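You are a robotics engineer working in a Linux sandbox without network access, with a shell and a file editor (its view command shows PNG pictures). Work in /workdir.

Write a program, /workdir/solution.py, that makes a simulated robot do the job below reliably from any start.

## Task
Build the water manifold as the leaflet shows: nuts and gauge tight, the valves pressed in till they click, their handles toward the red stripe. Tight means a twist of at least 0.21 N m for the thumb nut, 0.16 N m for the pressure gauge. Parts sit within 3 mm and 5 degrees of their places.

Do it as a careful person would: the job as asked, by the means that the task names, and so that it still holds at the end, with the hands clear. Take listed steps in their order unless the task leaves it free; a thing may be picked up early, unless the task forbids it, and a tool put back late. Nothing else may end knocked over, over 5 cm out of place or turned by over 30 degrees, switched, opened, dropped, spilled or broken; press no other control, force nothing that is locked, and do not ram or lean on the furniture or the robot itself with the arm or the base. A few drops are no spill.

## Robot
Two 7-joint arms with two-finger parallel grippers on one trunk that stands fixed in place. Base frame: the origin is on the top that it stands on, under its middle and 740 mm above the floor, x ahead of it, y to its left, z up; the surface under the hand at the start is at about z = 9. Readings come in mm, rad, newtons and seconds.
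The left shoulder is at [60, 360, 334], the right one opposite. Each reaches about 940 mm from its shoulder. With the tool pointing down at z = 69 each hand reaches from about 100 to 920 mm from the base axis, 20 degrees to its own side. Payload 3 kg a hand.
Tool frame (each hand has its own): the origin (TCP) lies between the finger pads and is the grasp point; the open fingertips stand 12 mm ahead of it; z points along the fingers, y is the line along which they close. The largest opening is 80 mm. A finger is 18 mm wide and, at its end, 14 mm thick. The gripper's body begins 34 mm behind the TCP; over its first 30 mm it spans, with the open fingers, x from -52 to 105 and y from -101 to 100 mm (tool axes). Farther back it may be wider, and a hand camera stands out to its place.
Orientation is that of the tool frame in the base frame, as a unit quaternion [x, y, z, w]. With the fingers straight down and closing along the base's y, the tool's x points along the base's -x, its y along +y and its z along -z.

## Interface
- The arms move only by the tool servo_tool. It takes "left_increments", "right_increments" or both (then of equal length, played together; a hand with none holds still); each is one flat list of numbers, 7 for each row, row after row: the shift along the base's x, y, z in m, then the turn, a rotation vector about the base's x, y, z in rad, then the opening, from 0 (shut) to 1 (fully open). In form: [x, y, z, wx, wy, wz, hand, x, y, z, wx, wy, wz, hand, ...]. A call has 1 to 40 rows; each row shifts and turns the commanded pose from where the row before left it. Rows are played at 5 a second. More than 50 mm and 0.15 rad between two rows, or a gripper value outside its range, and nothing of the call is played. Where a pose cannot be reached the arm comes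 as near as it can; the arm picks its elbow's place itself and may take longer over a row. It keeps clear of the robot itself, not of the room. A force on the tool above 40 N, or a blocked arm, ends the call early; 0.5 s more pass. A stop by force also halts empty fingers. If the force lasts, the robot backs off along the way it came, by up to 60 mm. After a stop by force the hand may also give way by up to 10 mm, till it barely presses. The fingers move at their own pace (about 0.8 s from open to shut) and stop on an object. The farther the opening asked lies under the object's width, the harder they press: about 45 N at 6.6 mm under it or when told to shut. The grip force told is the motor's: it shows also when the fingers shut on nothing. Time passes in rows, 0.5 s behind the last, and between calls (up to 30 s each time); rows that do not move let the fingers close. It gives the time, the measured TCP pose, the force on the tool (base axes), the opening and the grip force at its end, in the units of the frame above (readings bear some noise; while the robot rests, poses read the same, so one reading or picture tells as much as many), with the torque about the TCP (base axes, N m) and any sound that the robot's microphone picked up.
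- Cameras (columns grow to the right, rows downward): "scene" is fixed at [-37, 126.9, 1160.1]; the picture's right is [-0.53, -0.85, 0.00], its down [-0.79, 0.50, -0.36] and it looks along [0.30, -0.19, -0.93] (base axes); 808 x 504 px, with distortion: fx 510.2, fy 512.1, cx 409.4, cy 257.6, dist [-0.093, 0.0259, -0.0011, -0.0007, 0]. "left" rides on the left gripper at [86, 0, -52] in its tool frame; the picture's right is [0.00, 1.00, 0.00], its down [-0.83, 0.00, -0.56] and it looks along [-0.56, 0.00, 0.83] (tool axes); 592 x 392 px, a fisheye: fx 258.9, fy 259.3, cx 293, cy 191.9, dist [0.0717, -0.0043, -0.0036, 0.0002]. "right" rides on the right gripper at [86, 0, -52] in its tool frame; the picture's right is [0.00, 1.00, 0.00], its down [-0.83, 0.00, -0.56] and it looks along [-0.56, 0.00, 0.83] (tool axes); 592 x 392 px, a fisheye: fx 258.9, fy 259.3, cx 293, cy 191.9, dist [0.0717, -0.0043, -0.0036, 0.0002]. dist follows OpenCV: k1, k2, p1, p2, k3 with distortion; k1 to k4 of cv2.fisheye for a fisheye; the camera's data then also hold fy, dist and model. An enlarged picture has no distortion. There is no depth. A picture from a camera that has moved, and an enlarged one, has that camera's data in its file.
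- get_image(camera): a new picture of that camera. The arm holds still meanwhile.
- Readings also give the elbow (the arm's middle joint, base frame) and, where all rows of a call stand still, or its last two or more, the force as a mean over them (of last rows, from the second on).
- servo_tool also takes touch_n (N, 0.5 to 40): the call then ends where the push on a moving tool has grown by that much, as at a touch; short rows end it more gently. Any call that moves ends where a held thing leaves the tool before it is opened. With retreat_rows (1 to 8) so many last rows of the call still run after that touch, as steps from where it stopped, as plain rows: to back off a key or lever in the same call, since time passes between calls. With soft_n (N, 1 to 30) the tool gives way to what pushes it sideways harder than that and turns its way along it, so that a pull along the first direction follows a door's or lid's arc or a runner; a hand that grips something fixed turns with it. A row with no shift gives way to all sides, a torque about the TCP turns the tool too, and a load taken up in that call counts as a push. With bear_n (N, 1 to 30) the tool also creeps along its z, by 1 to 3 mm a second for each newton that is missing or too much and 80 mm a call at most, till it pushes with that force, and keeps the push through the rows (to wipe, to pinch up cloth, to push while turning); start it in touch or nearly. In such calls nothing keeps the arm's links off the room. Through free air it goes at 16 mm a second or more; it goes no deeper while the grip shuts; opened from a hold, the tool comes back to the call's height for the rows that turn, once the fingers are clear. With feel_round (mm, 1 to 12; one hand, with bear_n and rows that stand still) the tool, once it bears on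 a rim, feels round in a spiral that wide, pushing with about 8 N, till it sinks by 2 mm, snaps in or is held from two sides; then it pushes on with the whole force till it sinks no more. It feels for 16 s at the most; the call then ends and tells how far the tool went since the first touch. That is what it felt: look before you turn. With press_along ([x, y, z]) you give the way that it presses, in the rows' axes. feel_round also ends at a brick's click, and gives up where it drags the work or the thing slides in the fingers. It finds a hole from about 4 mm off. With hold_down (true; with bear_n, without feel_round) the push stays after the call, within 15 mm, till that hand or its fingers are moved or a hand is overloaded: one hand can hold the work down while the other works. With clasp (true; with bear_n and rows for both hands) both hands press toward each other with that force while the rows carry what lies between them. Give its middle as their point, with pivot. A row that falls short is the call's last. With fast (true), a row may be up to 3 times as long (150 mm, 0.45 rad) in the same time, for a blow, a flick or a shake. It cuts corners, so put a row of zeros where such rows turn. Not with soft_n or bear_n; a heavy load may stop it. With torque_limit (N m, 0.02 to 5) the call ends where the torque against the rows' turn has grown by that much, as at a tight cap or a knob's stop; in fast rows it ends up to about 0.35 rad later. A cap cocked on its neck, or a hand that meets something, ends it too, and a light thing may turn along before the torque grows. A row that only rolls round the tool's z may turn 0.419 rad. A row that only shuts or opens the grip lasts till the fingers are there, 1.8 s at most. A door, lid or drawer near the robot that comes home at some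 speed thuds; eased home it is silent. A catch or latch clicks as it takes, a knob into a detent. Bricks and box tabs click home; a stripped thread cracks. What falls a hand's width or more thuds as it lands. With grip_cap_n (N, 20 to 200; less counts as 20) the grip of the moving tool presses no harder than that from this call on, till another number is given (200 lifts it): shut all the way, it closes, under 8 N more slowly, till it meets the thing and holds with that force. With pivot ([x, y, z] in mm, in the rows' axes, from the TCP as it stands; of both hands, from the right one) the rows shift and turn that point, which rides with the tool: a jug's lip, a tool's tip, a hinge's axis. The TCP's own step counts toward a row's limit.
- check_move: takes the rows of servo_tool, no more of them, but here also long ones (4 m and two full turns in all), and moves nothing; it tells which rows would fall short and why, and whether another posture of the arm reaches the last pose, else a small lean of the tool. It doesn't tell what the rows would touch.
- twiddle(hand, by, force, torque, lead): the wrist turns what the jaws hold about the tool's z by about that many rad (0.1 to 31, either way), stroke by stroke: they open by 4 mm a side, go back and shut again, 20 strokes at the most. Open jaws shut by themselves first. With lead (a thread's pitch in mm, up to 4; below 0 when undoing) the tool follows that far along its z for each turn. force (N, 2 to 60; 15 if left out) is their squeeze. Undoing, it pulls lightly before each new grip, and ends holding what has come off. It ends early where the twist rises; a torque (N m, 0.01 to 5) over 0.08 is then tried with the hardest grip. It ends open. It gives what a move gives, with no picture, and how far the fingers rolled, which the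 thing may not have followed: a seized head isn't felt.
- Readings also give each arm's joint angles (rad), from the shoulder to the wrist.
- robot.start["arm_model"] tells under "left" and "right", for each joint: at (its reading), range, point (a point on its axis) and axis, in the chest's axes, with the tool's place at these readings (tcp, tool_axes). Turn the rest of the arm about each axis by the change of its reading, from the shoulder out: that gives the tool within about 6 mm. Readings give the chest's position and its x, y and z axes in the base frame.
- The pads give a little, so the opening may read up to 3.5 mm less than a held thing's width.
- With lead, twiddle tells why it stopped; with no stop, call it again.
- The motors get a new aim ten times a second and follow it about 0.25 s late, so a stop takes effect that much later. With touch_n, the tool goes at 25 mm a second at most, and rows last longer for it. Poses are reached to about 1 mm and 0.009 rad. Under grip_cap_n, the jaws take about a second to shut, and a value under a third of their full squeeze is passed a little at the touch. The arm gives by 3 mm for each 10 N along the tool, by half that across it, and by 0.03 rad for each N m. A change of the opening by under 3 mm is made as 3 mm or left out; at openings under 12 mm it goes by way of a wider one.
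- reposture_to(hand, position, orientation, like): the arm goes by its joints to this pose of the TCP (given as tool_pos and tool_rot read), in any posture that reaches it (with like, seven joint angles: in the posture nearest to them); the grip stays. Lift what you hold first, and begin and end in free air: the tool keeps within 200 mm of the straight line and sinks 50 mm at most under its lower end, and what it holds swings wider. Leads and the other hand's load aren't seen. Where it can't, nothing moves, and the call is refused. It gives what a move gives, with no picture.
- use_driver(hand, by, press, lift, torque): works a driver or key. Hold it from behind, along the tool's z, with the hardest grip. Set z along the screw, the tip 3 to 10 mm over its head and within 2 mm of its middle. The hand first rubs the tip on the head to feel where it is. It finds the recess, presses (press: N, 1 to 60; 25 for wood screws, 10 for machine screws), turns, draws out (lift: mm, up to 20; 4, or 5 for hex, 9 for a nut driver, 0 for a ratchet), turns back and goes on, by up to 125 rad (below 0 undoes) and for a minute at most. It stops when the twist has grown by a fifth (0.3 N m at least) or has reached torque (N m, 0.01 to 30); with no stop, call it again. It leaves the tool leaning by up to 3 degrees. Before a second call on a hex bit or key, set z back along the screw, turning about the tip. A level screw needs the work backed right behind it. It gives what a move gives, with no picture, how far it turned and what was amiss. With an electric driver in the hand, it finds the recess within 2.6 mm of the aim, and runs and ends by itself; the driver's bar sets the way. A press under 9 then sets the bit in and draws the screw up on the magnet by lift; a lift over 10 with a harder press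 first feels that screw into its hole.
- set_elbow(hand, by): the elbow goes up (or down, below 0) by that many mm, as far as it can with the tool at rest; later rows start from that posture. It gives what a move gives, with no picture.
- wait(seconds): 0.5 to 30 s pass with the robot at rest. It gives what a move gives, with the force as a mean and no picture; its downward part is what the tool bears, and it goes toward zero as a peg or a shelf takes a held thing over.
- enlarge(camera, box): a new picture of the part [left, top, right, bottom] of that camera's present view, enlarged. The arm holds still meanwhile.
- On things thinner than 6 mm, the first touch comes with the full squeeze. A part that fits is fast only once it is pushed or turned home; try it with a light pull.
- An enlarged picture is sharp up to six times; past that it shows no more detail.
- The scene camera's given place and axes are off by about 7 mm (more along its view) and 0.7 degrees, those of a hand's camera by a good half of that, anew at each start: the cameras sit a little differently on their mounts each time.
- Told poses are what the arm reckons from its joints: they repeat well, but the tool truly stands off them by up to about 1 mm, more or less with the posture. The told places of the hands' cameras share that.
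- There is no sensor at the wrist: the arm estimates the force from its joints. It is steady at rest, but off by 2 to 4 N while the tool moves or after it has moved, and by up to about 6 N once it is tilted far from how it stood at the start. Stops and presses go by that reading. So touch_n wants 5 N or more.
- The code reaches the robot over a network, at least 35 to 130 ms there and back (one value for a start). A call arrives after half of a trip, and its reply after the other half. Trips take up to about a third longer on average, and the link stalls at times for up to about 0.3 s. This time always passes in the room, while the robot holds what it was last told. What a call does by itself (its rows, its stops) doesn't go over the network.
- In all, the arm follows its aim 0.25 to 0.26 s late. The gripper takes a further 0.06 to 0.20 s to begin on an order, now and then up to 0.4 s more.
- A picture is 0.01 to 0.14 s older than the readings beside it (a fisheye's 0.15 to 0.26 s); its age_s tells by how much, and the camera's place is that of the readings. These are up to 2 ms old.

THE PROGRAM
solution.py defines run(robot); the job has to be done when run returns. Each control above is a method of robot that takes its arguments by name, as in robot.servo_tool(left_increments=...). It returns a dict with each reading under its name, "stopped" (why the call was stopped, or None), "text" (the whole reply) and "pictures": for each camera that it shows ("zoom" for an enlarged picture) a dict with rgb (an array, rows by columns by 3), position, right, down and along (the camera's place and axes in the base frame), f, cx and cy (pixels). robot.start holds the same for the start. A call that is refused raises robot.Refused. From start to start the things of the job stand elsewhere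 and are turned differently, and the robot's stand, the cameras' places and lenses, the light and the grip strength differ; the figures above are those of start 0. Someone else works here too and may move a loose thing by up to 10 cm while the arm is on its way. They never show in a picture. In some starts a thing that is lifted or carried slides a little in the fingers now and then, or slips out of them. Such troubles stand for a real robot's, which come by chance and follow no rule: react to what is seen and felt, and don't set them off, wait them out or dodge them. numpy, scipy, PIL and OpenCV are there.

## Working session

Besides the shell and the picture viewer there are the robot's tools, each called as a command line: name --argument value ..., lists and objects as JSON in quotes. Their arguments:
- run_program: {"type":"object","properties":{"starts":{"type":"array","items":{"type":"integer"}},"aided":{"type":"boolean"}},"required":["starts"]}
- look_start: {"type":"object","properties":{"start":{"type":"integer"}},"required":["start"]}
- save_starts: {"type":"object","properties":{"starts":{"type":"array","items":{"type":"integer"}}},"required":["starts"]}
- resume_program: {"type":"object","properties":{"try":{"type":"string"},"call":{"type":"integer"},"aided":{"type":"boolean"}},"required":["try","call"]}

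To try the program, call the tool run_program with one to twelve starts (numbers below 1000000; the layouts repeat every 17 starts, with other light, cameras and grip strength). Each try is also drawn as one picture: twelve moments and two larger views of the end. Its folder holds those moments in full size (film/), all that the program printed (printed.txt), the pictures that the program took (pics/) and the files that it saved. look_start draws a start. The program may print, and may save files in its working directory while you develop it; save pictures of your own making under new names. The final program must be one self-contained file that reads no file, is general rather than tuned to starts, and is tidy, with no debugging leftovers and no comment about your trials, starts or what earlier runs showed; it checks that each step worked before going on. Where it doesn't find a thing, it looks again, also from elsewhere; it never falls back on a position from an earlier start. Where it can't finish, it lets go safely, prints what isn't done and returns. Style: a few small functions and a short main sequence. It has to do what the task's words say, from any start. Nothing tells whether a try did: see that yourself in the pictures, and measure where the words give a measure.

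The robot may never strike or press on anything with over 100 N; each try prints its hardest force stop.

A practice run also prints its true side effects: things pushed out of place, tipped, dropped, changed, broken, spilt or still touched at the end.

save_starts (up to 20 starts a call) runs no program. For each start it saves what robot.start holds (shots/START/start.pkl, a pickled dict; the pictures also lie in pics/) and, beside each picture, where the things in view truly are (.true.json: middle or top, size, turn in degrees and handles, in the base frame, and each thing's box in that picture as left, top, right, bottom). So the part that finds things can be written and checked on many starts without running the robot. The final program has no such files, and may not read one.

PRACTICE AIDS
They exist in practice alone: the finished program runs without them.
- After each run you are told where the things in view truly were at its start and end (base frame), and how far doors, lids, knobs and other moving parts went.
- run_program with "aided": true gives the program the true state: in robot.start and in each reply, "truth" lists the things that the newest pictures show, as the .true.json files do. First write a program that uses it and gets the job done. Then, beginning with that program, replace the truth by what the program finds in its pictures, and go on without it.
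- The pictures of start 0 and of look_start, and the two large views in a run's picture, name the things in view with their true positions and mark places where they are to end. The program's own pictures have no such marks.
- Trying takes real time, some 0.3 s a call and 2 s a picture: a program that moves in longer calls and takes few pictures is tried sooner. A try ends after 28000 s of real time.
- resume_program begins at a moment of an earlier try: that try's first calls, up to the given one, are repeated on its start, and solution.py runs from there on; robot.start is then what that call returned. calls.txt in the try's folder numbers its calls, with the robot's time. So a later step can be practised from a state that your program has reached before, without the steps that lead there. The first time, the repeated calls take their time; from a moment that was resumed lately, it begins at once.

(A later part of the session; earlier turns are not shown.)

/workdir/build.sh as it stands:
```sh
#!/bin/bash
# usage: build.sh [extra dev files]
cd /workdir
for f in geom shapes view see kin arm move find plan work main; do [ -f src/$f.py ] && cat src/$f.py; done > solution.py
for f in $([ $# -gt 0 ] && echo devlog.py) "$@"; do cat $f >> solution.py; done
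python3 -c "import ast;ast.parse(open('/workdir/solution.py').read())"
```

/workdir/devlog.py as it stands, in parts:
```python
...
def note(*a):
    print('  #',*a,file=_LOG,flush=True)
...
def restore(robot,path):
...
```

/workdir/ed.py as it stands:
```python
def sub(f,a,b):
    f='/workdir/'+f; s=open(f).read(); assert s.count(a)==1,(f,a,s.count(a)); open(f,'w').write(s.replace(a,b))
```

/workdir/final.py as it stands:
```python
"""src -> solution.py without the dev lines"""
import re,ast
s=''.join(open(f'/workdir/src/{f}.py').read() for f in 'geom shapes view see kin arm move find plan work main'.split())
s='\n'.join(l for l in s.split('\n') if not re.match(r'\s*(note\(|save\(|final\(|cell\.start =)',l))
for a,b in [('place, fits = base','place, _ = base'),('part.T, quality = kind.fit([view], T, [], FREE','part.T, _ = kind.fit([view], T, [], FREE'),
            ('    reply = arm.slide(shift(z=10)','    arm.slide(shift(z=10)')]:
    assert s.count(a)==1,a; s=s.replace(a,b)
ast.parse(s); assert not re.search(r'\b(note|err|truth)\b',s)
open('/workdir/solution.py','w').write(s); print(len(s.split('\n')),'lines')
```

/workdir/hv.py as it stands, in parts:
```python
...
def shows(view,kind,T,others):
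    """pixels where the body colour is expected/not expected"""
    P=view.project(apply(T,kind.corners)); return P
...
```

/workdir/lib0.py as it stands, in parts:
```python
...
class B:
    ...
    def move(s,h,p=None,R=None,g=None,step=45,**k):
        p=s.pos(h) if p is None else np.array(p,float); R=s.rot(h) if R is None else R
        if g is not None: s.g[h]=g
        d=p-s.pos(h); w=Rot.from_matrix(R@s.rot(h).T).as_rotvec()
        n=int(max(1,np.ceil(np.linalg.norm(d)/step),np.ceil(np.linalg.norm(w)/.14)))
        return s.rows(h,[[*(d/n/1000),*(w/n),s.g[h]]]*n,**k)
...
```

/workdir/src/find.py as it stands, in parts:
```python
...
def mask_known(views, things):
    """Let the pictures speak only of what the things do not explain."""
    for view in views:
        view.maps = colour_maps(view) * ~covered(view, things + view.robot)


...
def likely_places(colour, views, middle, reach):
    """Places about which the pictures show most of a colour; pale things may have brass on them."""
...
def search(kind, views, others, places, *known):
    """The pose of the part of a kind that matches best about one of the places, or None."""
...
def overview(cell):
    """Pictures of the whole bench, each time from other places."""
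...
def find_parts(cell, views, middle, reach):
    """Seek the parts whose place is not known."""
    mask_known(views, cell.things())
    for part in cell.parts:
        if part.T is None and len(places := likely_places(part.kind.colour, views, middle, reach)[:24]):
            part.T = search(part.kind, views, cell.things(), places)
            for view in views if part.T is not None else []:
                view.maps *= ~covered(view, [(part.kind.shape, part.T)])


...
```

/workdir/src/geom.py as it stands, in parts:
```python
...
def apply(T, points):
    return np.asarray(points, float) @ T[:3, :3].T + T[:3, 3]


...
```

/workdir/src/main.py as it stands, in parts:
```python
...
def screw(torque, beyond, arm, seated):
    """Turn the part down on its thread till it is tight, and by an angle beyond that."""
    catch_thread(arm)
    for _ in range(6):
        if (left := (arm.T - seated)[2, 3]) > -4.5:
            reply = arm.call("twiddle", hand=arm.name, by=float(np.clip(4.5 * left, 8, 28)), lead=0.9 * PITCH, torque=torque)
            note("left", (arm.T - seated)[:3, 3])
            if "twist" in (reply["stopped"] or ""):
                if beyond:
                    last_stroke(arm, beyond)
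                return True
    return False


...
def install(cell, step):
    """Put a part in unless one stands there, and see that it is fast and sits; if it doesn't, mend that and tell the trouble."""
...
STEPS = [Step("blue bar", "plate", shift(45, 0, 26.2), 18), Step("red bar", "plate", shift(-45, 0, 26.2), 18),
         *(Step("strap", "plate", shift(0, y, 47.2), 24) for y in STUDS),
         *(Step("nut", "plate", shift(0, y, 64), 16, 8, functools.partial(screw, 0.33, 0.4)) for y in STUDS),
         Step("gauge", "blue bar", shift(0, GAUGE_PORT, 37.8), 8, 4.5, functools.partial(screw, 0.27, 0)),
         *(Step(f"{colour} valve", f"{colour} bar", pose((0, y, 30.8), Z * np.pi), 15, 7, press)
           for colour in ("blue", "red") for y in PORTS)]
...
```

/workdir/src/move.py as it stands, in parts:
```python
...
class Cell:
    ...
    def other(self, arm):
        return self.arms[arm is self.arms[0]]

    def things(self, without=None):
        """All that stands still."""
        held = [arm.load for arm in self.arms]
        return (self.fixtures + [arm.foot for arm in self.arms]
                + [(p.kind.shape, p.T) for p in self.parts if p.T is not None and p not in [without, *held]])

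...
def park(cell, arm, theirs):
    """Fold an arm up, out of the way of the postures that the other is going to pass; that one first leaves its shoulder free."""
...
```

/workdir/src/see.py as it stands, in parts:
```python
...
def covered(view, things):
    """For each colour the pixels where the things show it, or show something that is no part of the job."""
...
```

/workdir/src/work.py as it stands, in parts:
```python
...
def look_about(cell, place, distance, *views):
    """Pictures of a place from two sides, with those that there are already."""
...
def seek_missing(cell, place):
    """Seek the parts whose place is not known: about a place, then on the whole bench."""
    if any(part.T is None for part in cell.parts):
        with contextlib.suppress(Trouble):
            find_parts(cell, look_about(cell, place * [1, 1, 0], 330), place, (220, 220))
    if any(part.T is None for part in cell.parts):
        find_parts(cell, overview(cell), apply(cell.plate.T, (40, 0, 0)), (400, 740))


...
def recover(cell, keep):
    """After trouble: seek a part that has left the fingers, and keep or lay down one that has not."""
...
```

```bash
cd /workdir && cat devlog.py && ls *.py
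```

```text
# ==== dev
import pickle,time,os
np.set_printoptions(precision=2,suppress=True,linewidth=200)
_LOG=open('log.txt','w'); _N=[0]; _T0=time.time(); _VIEWS=[]; _TR=[]
def note(*a):
    print('  #',*a,file=_LOG,flush=True)
_call=Arm.call
def _logged(self,control,**k):
    try: r=_call(self,control,**k)
    except Trouble as e:
        print('REFUSED',self.name,e,file=_LOG,flush=True); raise
    _N[0]+=1
    if control=='check_move':
        if 'short' in r['text']: print('CHECK',r['text'][:150],file=_LOG,flush=True)
    elif control not in('wait',):
        extra={a:b for a,b in k.items() if 'increments' not in a and a not in('position','orientation','like','hand','camera')}
        inc=k.get(self.name+'_increments')
        known=('time_s','left_','right_','chest','left ','right ','stops so far','truth')
        txt=' | '.join(l[:230] for l in r['text'].split('\n') if l and not l.startswith(known)) if control not in('get_image','enlarge') else len(_VIEWS)
        print(_N[0],'%.0fs/%.0f'%(self.readings['time_s'],time.time()-_T0),self.name[0].upper(),control[:6],extra or '',('d=%s'%(np.array(inc[:3])*len(inc)/7*1000)) if inc else '',self.T[:3,3],'F',self.read('contact_force'),'gap',self.gap,txt,file=_LOG,flush=True)
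    return r
Arm.call=_logged
_look=Cell.look
def _look2(self,arm,points=None):
    v=_look(self,arm,points); pic=list(arm.readings['pictures'].values())[0]
    _VIEWS.append(1)
    tr=arm.readings.get('truth'); _TR[:]=[tr]+_TR[:8]
    pickle.dump(dict(truth=tr,pic=pic,h=arm.name,mount=arm.mount,tool=v.tool,gap=arm.gap,q=[a.q for a in self.arms],gaps=[a.gap for a in self.arms],hold=arm.hold if arm.load else None,load=arm.load and arm.load.kind.name,
       plate=self.plate and self.plate.T,parts=[(p.kind.name,p.T,bool(p.step)) for p in self.parts]),open('v%03d.pkl'%(len(_VIEWS)-1),'wb'))
    return v
Cell.look=_look2
def save(cell,name):
    ix=lambda p:None if p is None else cell.parts.index(p)
    S=dict(n=_N[0],plate=cell.plate.T,fix=[T for _,T in cell.fixtures[-2:]],parts=[(p.kind.name,p.T,bool(p.step)) for p in cell.parts],arms=[(a.mount,a.opening,ix(a.load),a.hold,a.camera) for a in cell.arms],start={k:v for k,v in cell.start.items()} if name=='s0' else None)
    pickle.dump(S,open(name+'.pkl','wb')); print('SAVED',name,'call',_N[0],file=_LOG,flush=True)
def restore(robot,path):
    S=pickle.load(open(path,'rb')); S['start']=pickle.load(open(os.path.dirname(path)+'/s0.pkl','rb'))['start']; now=robot.start; _N[0]=S['n']
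    class R:
        start=S['start']
        def __getattr__(s,k): return getattr(robot,k)
    cell=Cell(R()); cell.start=S['start']; cell.arms[0].readings.update(now)
    cell.plate=Part(Looks(PLATE,6),S['plate']); cell.unseen.clear()
    cell.fixtures+=[(PLATE,cell.plate.T),(WALLS,cell.plate.T),(BLOCK,S['fix'][0]),(LEAFLET,S['fix'][1])]
    for n,T,pl in S['parts']:
        cell.parts.append(Part(kinds()[n],T)); cell.parts[-1].step=pl
    for a,(m,o,l,h,c) in zip(cell.arms,S['arms']): a.mount,a.opening,a.load,a.hold=m,o,None if l is None else cell.parts[l],h
    return cell
def truth(cell,word):
    for t in cell.arms[0].readings.get('truth') or []:
        if word in str(t.get('name')): note('TRUTH',{k:v for k,v in t.items() if k not in ('box','boxes')})

_NAMES={'red bar':'hot water manifold','blue bar':'cold water manifold','red valve':'hot outlet valve','blue valve':'cold outlet valve','nut':'thumb nut','gauge':'pressure gauge','strap':'clamp strap'}
def err(cell,kind,T):
    c=apply(T,kind.centre); best=None
    for tr in _TR:
        ts=[t for t in tr or [] if t['name']==_NAMES[kind.name]]
        if ts:
            t=min(ts,key=lambda t:np.linalg.norm(c-t['centre']))
            if best is None or np.linalg.norm(c-t['centre'])<np.linalg.norm(c-best['centre'])-30: best=t
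    if best is None: return ''
    return 'ERR %s tilt %.0f/%s'%(np.round(c-best['centre'],1),np.degrees(np.arccos(np.clip(T[2,2],-1,1))),best.get('tilt'))
def final(cell):
        r=cell.arms[0].call('get_image',camera='scene'); tr=r.get('truth') or []
        for t in tr: note('END',t['name'],apply(inv(cell.plate.T),t['centre']).round(1),t['yaw'],t.get('tilt'))
_SW=[]; _swing=Arm.swing; _ARMS=[]
_cinit=Cell.__init__
def _cinit2(self,robot):
    _cinit(self,robot); _ARMS[:]=self.arms
Cell.__init__=_cinit2
def _swing2(self,q):
    o=_ARMS[self is _ARMS[0]]
    d=dict(arm=self.name,q0=self.q,q1=np.array(q),oq=o.q,gap=self.gap,ogap=o.gap,load=self.load and self.load.kind.name,hold=self.hold if self.load else None,n=_N[0],ok=False)
    try:
        r=_swing(self,q); d['ok']=r is not False; d['q2']=self.q; return r
    finally:
        _SW.append(d)
        with open('swings.pkl','ab') as f: pickle.dump(d,f)
Arm.swing=_swing2
def which(robot,run='022'):
    import glob
    for p in sorted(glob.glob(f'/workdir/runs/{run}_start*/s0.pkl')):
        S=pickle.load(open(p,'rb'))
        if np.allclose(S['start']['left_tool_pos'],robot.start['left_tool_pos']) and np.allclose(S['start']['right_tool_pos'],robot.start['right_tool_pos']): return p
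a1.py
a2.py
a3.py
a4.py
a_.py
b_.py
ba.py
ba1.py
ba2.py
ba3.py
ba4.py
c1.py
data.py
dev.py
devlog.py
e_.py
ed.py
ends.py
final.py
flip.py
g1.py
h1.py
h2.py
h3.py
h4.py
hdata.py
hv.py
hv2.py
hv3.py
hv4.py
kfail.py
ksim.py
lib0.py
mc.py
mont.py
none.py
p1.py
pdata.py
plot.py
short.py
slips.py
solution.py
sw.py
t1.py
t2.py
t3.py
t4.py
t5.py
t6.py
t7.py
t8.py
t9.py
thr.py
tl.py
torq.py
y1.py
y2.py
y3.py
yaws.py
zm.py
```

```bash
cd /workdir && python3 - <<'E'
from ed import sub
sub('src/find.py','''    """Seek the parts whose place is not known."""
    mask_known(views, cell.things())
    for part in cell.parts:
        if part.T is None and len(places := likely_places(part.kind.colour, views, middle, reach)[:24]):
            part.T = search(part.kind, views, cell.things(), places)
            for view in views if part.T is not None else []:
                view.maps *= ~covered(view, [(part.kind.shape, part.T)])
''','''    """Seek the parts whose place is not known: at all likely places together, then at the likeliest one by one."""
    mask_known(views, cell.things())
    for part in cell.missing():
        places = likely_places(part.kind.colour, views, middle, reach)[:24]
        for some in [places, *places[:4, None]]:
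            if part.T is None and len(some):
                part.T = search(part.kind, views, cell.things(), some)
        for view in views if part.T is not None else []:
            view.maps *= ~covered(view, [(part.kind.shape, part.T)])
''')
sub('src/move.py','''    def things(self, without=None):''','''    def missing(self):
        return [part for part in self.parts if part.T is None]

    def things(self, without=None):''')
sub('src/work.py','''    """Seek the parts whose place is not known: about a place, then on the whole bench."""
    if any(part.T is None for part in cell.parts):
        with contextlib.suppress(Trouble):
            find_parts(cell, look_about(cell, place * [1, 1, 0], 330), place, (220, 220))
    if any(part.T is None for part in cell.parts):
        find_parts(cell, overview(cell), apply(cell.plate.T, (40, 0, 0)), (400, 740))
''','''    """Seek the parts whose place is not known: about a place, on the whole bench, then from nearer where their colour shows."""
    def seek_about(spot):
        with contextlib.suppress(Trouble):
            if cell.missing():
                find_parts(cell, look_about(cell, spot * [1, 1, 0], 330), spot, (220, 220))

    seek_about(place)
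    if cell.missing():
        views, middle = overview(cell), apply(cell.plate.T, (40, 0, 0))
        find_parts(cell, views, middle, (400, 740))
        for part in cell.missing()[:1]:
            for spot in likely_places(part.kind.colour, views, middle + 60 * X, (340, 740))[:2]:
                seek_about(spot)
''')
E
grep -n "SAVED\|TROUBLE" runs/038_start136/log.txt | head -30; grep -n "slipped\|pull\|twiddl" runs/038_start136/log.txt | tail -8 | cut -c1-260; ls runs/038_start136/s*.pkl
```

```text
56:SAVED s0 call 55
96:SAVED s1 call 92
139:SAVED s2 call 131
179:SAVED s3 call 169
220:SAVED s4 call 206
275:SAVED s5 call 252
370:SAVED s6 call 335
428:  # TROUBLE the gauge did not sit in its place
513:  # TROUBLE no gauge is to be seen
602:  # TROUBLE no gauge is to be seen
690:  # TROUBLE no gauge is to be seen
775:  # TROUBLE no gauge is to be seen
857:  # TROUBLE no gauge is to be seen
941:  # TROUBLE no gauge is to be seen
1042:  # TROUBLE no gauge is to be seen
1130:  # TROUBLE no gauge is to be seen
1220:  # TROUBLE no gauge is to be seen
1303:  # TROUBLE no gauge is to be seen
1384:  # TROUBLE no gauge is to be seen
1464:  # TROUBLE no gauge is to be seen
1558:  # TROUBLE no gauge is to be seen
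1642:  # TROUBLE no gauge is to be seen
358:324 940s/1695 L twiddl {'by': 8.0, 'lead': 1.35, 'torque': 0.33}  [ 340.  -225.1   79.6] F [-0.2 -0.2  0.2] gap 48.8 fingers rolled: 3.892 | strokes: 4 | stopped: the twist at the wrist rose to the torque asked for
405:  # pull None [-0.6  1.5  2. ]
409:370 1022s/1824 L twiddl {'by': 17.243379755087645, 'lead': 1.35, 'torque': 0.27}  [ 384.7 -173.6   98.5] F [ 1.  -0.2  0.1] gap 0.0 fingers rolled: 0.0 | strokes: 0 | stopped: the jaws are shut, and hold nothing
411:371 1024s/1828 L twiddl {'by': 17.243379755087645, 'lead': 1.35, 'torque': 0.27}  [ 384.7 -173.6   98.5] F [ 1.  -0.3 -0.3] gap 0.0 fingers rolled: 0.0 | strokes: 0 | stopped: the jaws are shut, and hold nothing
413:372 1026s/1832 L twiddl {'by': 17.243379755087645, 'lead': 1.35, 'torque': 0.27}  [ 384.6 -173.6   98.5] F [ 1.  -0.2  0.3] gap 0.0 fingers rolled: 0.0 | strokes: 0 | stopped: the jaws are shut, and hold nothing
415:373 1028s/1836 L twiddl {'by': 17.243379755087645, 'lead': 1.35, 'torque': 0.27}  [ 384.7 -173.6   98.5] F [ 1.1 -0.3  0. ] gap 0.0 fingers rolled: 0.0 | strokes: 0 | stopped: the jaws are shut, and hold nothing
417:374 1030s/1841 L twiddl {'by': 17.243379755087645, 'lead': 1.35, 'torque': 0.27}  [ 384.6 -173.6   98.5] F [ 1.2 -0.3  0.1] gap 0.0 fingers rolled: 0.0 | strokes: 0 | stopped: the jaws are shut, and hold nothing
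419:375 1032s/1845 L twiddl {'by': 17.243379755087645, 'lead': 1.35, 'torque': 0.27}  [ 384.6 -173.6   98.5] F [ 1.  -0.1  0. ] gap 0.0 fingers rolled: 0.0 | strokes: 0 | stopped: the jaws are shut, and hold nothing
runs/038_start136/s0.pkl
runs/038_start136/s1.pkl
runs/038_start136/s2.pkl
runs/038_start136/s3.pkl
runs/038_start136/s4.pkl
runs/038_start136/s5.pkl
runs/038_start136/s6.pkl
runs/038_start136/swings.pkl
```

```bash
cd /workdir && sed -n 396,434p runs/038_start136/log.txt | cut -c1-250; sed -n 370,385p runs/038_start136/calls.txt | cut -c1-160
```

```text
360 1002s/1784 L servo_ {'touch_n': 8} d=[ -0.06   0.82 -36.57] [ 385.4 -172.6  112.3] F [ 0.  -1.3 -0.8] gap 49.6 
362 1004s/1788 L get_im   [ 385.4 -172.6  112.6] F [ 0.  -1.  -0.4] gap 49.6 76
  # hold gauge [-0.11 -0.02 -0.11] [-0. -0.  0.] q 0.81 
  # aim [-0.11  0.61  0.09] q 0.81
363 1005s/1790 L servo_ {'touch_n': 8} d=[-0.14 -0.26 -6.93] [ 385.3 -172.5  105.5] F [ 0.9 -0.1 -1.8] gap 49.6 
364 1006s/1793 L servo_ {'touch_n': 6} d=[-0.04 -0.36 -9.33] [ 385.3 -172.9  100.9] F [ 0.9 -0.6 -0.8] gap 49.2 stopped in row 4 (left hand): the force on the tool changed by as much as was asked; the commanded pose now lies on the row's line, as far
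  # left [ 0.04 -0.04  6.23]
365 1011s/1806 L servo_ {'pivot': [-0.6060181012383055, -0.22323730130383979, -0.0], 'bear_n': 6, 'torque_limit': 0.2} d=[0. 0. 0.] [ 385.3 -175.8   98.8] F [ 1.6 -2.5  8.5] gap 49.2 
366 1014s/1812 L servo_ {'touch_n': 9} d=[0. 0. 6.] [ 384.7 -174.3  100.8] F [ 1.2 -2.9 -1.9] gap 49.2 
  # pull None [-0.6  1.5  2. ]
367 1015s/1815 L servo_ {'touch_n': 6} d=[ 0.6 -1.5 -2. ] [ 385.1 -175.2   99.1] F [ 1.  -2.7  1.4] gap 49.2 
368 1017s/1818 L servo_  d=[0. 0. 0.] [ 385.2 -175.1   98.2] F [-0.4 -0.7  0.5] gap 57.2 
369 1018s/1819 L servo_ {'touch_n': 8} d=[-0.51  1.98  0.  ] [ 384.6 -173.7   98.5] F [ 1.5 -0.1  0.2] gap 57.2 
370 1022s/1824 L twiddl {'by': 17.243379755087645, 'lead': 1.35, 'torque': 0.27}  [ 384.7 -173.6   98.5] F [ 1.  -0.2  0.1] gap 0.0 fingers rolled: 0.0 | strokes: 0 | stopped: the jaws are shut, and hold nothing
  # left [-0.56 -0.74  3.83]
371 1024s/1828 L twiddl {'by': 17.243379755087645, 'lead': 1.35, 'torque': 0.27}  [ 384.7 -173.6   98.5] F [ 1.  -0.3 -0.3] gap 0.0 fingers rolled: 0.0 | strokes: 0 | stopped: the jaws are shut, and hold nothing
  # left [-0.56 -0.74  3.83]
372 1026s/1832 L twiddl {'by': 17.243379755087645, 'lead': 1.35, 'torque': 0.27}  [ 384.6 -173.6   98.5] F [ 1.  -0.2  0.3] gap 0.0 fingers rolled: 0.0 | strokes: 0 | stopped: the jaws are shut, and hold nothing
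  # left [-0.66 -0.74  3.83]
373 1028s/1836 L twiddl {'by': 17.243379755087645, 'lead': 1.35, 'torque': 0.27}  [ 384.7 -173.6   98.5] F [ 1.1 -0.3  0. ] gap 0.0 fingers rolled: 0.0 | strokes: 0 | stopped: the jaws are shut, and hold nothing
  # left [-0.56 -0.74  3.83]
374 1030s/1841 L twiddl {'by': 17.243379755087645, 'lead': 1.35, 'torque': 0.27}  [ 384.6 -173.6   98.5] F [ 1.2 -0.3  0.1] gap 0.0 fingers rolled: 0.0 | strokes: 0 | stopped: the jaws are shut, and hold nothing
  # left [-0.66 -0.74  3.83]
375 1032s/1845 L twiddl {'by': 17.243379755087645, 'lead': 1.35, 'torque': 0.27}  [ 384.6 -173.6   98.5] F [ 1.  -0.1  0. ] gap 0.0 fingers rolled: 0.0 | strokes: 0 | stopped: the jaws are shut, and hold nothing
  # left [-0.66 -0.74  3.83]
376 1034s/1849 L servo_  d=[0. 0. 0.] [ 384.7 -173.4   98.4] F [ 1.6 -0.2 -0.2] gap 56.2 
377 1037s/1852 L servo_ {'touch_n': 20} d=[ 0.09 -0.07 60.  ] [ 383.8 -173.2  158.5] F [ 0.5 -1.6 -2. ] gap 56.2 
379 1038s/1855 L get_im   [ 384.1 -173.3  158.2] F [ 0.2 -1.2 -1.7] gap 56.2 77
380 1042s/1860 L repost   [435.1 223.9 397.9] F [1.1 0.3 0.1] gap 56.2 
381 1044s/1861 R repost   [ 426.4 -177.3  205.6] F [1.3 1.2 0. ] gap 43.2 
383 1045s/1863 R get_im   [ 426.3 -177.3  205.5] F [ 1.2  1.8 -0.1] gap 43.2 78
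  # sits gauge [-0.61 -2.6   7.03] [ 0.06 -0.04  0.  ] q 0.14 
  # TROUBLE the gauge did not sit in its place
384 1047s/1867 R repost   [ 418.3 -157.6  238.5] F [0.  0.6 1.9] gap 43.2 
386 1048s/1869 R get_im   [ 418.5 -157.7  238.5] F [0.  0.5 2. ] gap 43.2 79
387 1050s/1871 R repost   [ 434.9 -496.5  397.6] F [0.5 1.7 2.3] gap 43.2 
388 1052s/1873 L repost   [ 402.  -135.7  235.8] F [ 0.9 -0.1  0.8] gap 56.2 
390 1054s/1875 L get_im   [ 402.1 -135.5  236. ] F [ 0.7 -0.2  0.4] gap 56.2 80
  # search blue valve [ 522.09 -195.42   12.41] [ 0.  1. -0.] score 1.39 
370 1022.0 s twiddle
371 1024.1 s twiddle
372 1026.2 s twiddle
373 1028.3 s twiddle
374 1030.3 s twiddle
375 1032.4 s twiddle
376 1034.0 s servo_tool
377 1037.0 s servo_tool
378 1038.0 s wait
379 1038.1 s get_image
380 1041.7 s reposture_to
381 1043.6 s reposture_to
382 1044.7 s wait
383 1044.7 s get_image
384 1047.0 s reposture_to
385 1048.0 s wait
```

```bash
cd /workdir && python3 - <<'E'
from ed import sub
sub('src/main.py','''        if (left := (arm.T - seated)[2, 3]) > -4.5:
''','''        if (left := (arm.T - seated)[2, 3]) > -4.5 and arm.gap > 3:
''')
E
cat > t10.py <<'E'

def run(robot):
    cell=restore(robot,'/workdir/runs/038_start136/s6.pkl')
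    for a in cell.arms: a.opening=a.gap
    next(p for p in cell.parts if p.kind.name=='gauge').T=None
    for attempt in range(4):
        try:
            install(cell,STEPS[6]); print('gauge done'); break
        except Trouble as t:
            print('Trouble',t); note('TROUBLE',t)
            with contextlib.suppress(Trouble): recover(cell,True)
    for arm in cell.arms:
        with contextlib.suppress(Trouble): park(cell,arm,[cell.other(arm).q])
E
./build.sh t10.py && echo ok
```

```text
ok
```

resume_program --try "038_start136" --call 377

```text
start 136: the program ran to its end; ended at 1302 s after 97 calls; force stops 0; side effects: none; picture: runs/039_start136/film.png
truly, at the start (base frame, mm): hot water manifold middle [370.0, 257.0, 23.0], turned -6.0 degrees; cold water manifold middle [205.0, 161.0, 23.0], turned -7.0 degrees; clamp strap middle [382.0, 422.0, 9.0], turned -145.0 degrees; clamp strap middle [527.0, 97.0, 9.0], turned 37.0 degrees; hot outlet valve middle [202.0, -362.0, 12.0], turned 67.0 degrees; hot outlet valve middle [191.0, -231.0, 12.0], turned -109.0 degrees; hot outlet valve middle [576.0, -316.0, 12.0], turned 119.0 degrees; cold outlet valve middle [210.0, -490.0, 12.0], turned -107.0 degrees; cold outlet valve middle [522.0, -194.0, 12.0], turned -159.0 degrees; cold outlet valve middle [578.0, -494.0, 12.0], turned -16.0 degrees; thumb nut middle [476.0, -390.0, 30.0], turned -97.0 degrees; thumb nut middle [382.0, -434.0, 30.0], turned -70.0 degrees; pressure gauge middle [542.0, -69.0, 21.0], turned -37.0 degrees; manifold leaflet middle [702.0, -41.0, 133.0], turned -89.0 degrees
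truly, at the end (base frame, mm): hot water manifold middle [295.0, -77.0, 49.0], turned -90.0 degrees; cold water manifold middle [385.0, -77.0, 49.0], turned -90.0 degrees; clamp strap middle [340.0, 45.0, 55.0], turned -90.0 degrees; clamp strap middle [340.0, -225.0, 55.0], turned -90.0 degrees; hot outlet valve middle [202.0, -362.0, 12.0], turned 67.0 degrees; hot outlet valve middle [191.0, -231.0, 12.0], turned -109.0 degrees; hot outlet valve middle [576.0, -316.0, 12.0], turned 119.0 degrees; cold outlet valve middle [210.0, -490.0, 12.0], turned -107.0 degrees; cold outlet valve middle [522.0, -194.0, 12.0], turned -159.0 degrees; cold outlet valve middle [578.0, -494.0, 12.0], turned -16.0 degrees; thumb nut middle [340.0, 45.0, 73.0], turned -76.0 degrees; thumb nut middle [340.0, -225.0, 73.0], turned 18.0 degrees; pressure gauge middle [385.0, -173.0, 85.0], turned 67.0 degrees
gauge done
```

```bash
cd /workdir && grep "#\|twiddl" runs/039_start136/log.txt | cut -c1-200 | tail -40; grep -c "leant\|passed its limit" runs/039_start136/log.txt; cp -r src bak/src_o; python3 final.py
```

```text
  # search gauge [ 190.22 -217.87   24.87] [ 1. -0.  0.] score -0.12 
  # search gauge [306.91  63.94  43.09] [1. 0. 0.] score -0.15 
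  # search gauge [ 207.27 -209.3    40.36] [-0.66 -0.75  0.02] score 0.06 
  # search gauge [ 53.13 431.53  25.02] [1. 0. 0.] score 0.03 
  # search gauge [311.88  30.21  14.44] [ 0.08 -0.72  0.69] score 0.05 
  # search gauge [583.27 383.61  24.54] [-0.94 -0.34  0.05] score 1.04 
  # search gauge [582.51 383.83  25.48] [-0.36  0.93  0.01] score 0.92 
  # pick gauge left 31 [0. 0. 8.] [ 0.5  -0.87  0.  ] [ 0.01  0.15 -0.99]
  # last look [0.44 0.21 0.34] [-0.    0.   -0.21] q 0.72 
  # hold gauge [ 0.24 -0.05 -0.  ] [ 0.    0.09 -0.  ] q 0.69 
  # meet 50 [ 0.  0. 35.] [ 0.  0. -1.] [[  0.01  -0.69  -0.72]
  # hold gauge [ 0.16 -0.47  0.21] [0.   0.22 0.07] q 0.82 
  # taker sees [-0.08 -0.16 -0.15] [ 0.14 -0.   -0.  ] q 0.78 
  # hold gauge [-0.13  0.23 -0.07] [0.   0.07 0.  ] q 0.84 
  # hold gauge [-0.06  0.02 -0.21] [-0.    0.09  0.  ] q 0.81 
  # aim [-0.52  0.41 -0.01] q 0.77
  # hold gauge [ 0.07  0.06 -0.21] [-0.01  0.02  0.  ] q 0.87 
  # aim [-0.73 -0.05  0.03] q 0.52
  # left [-0.07  0.29  4.65]
  # pull stopped in row 12 (right hand): the force on the tool changed by as much as was asked; the commanded pose now lies on the row's line, as far along as the tool got [0. 0. 0.]
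421 1263s/1224 R twiddl {'by': 17.313053385051923, 'lead': 1.35, 'torque': 0.27}  [ 384.  -172.6  100.1] F [0.9 0.1 1.1] gap 75.6 fingers rolled: 16.057 | strokes: 6
  # left [-0.37  2.09  1.15]
422 1286s/1250 R twiddl {'by': 8.0, 'lead': 1.35, 'torque': 0.27}  [ 384.2 -172.1   99.4] F [-0.6  0.5  0.7] gap 74.4 fingers rolled: 0.035 | strokes: 2 | stopped: the twist at the wrist rose to the t
  # left [-0.17  2.59  0.45]
  # sits gauge [-0.8   0.78 -1.36] [0.25 0.18 0.  ] q 0.70 
0
1682 lines
```

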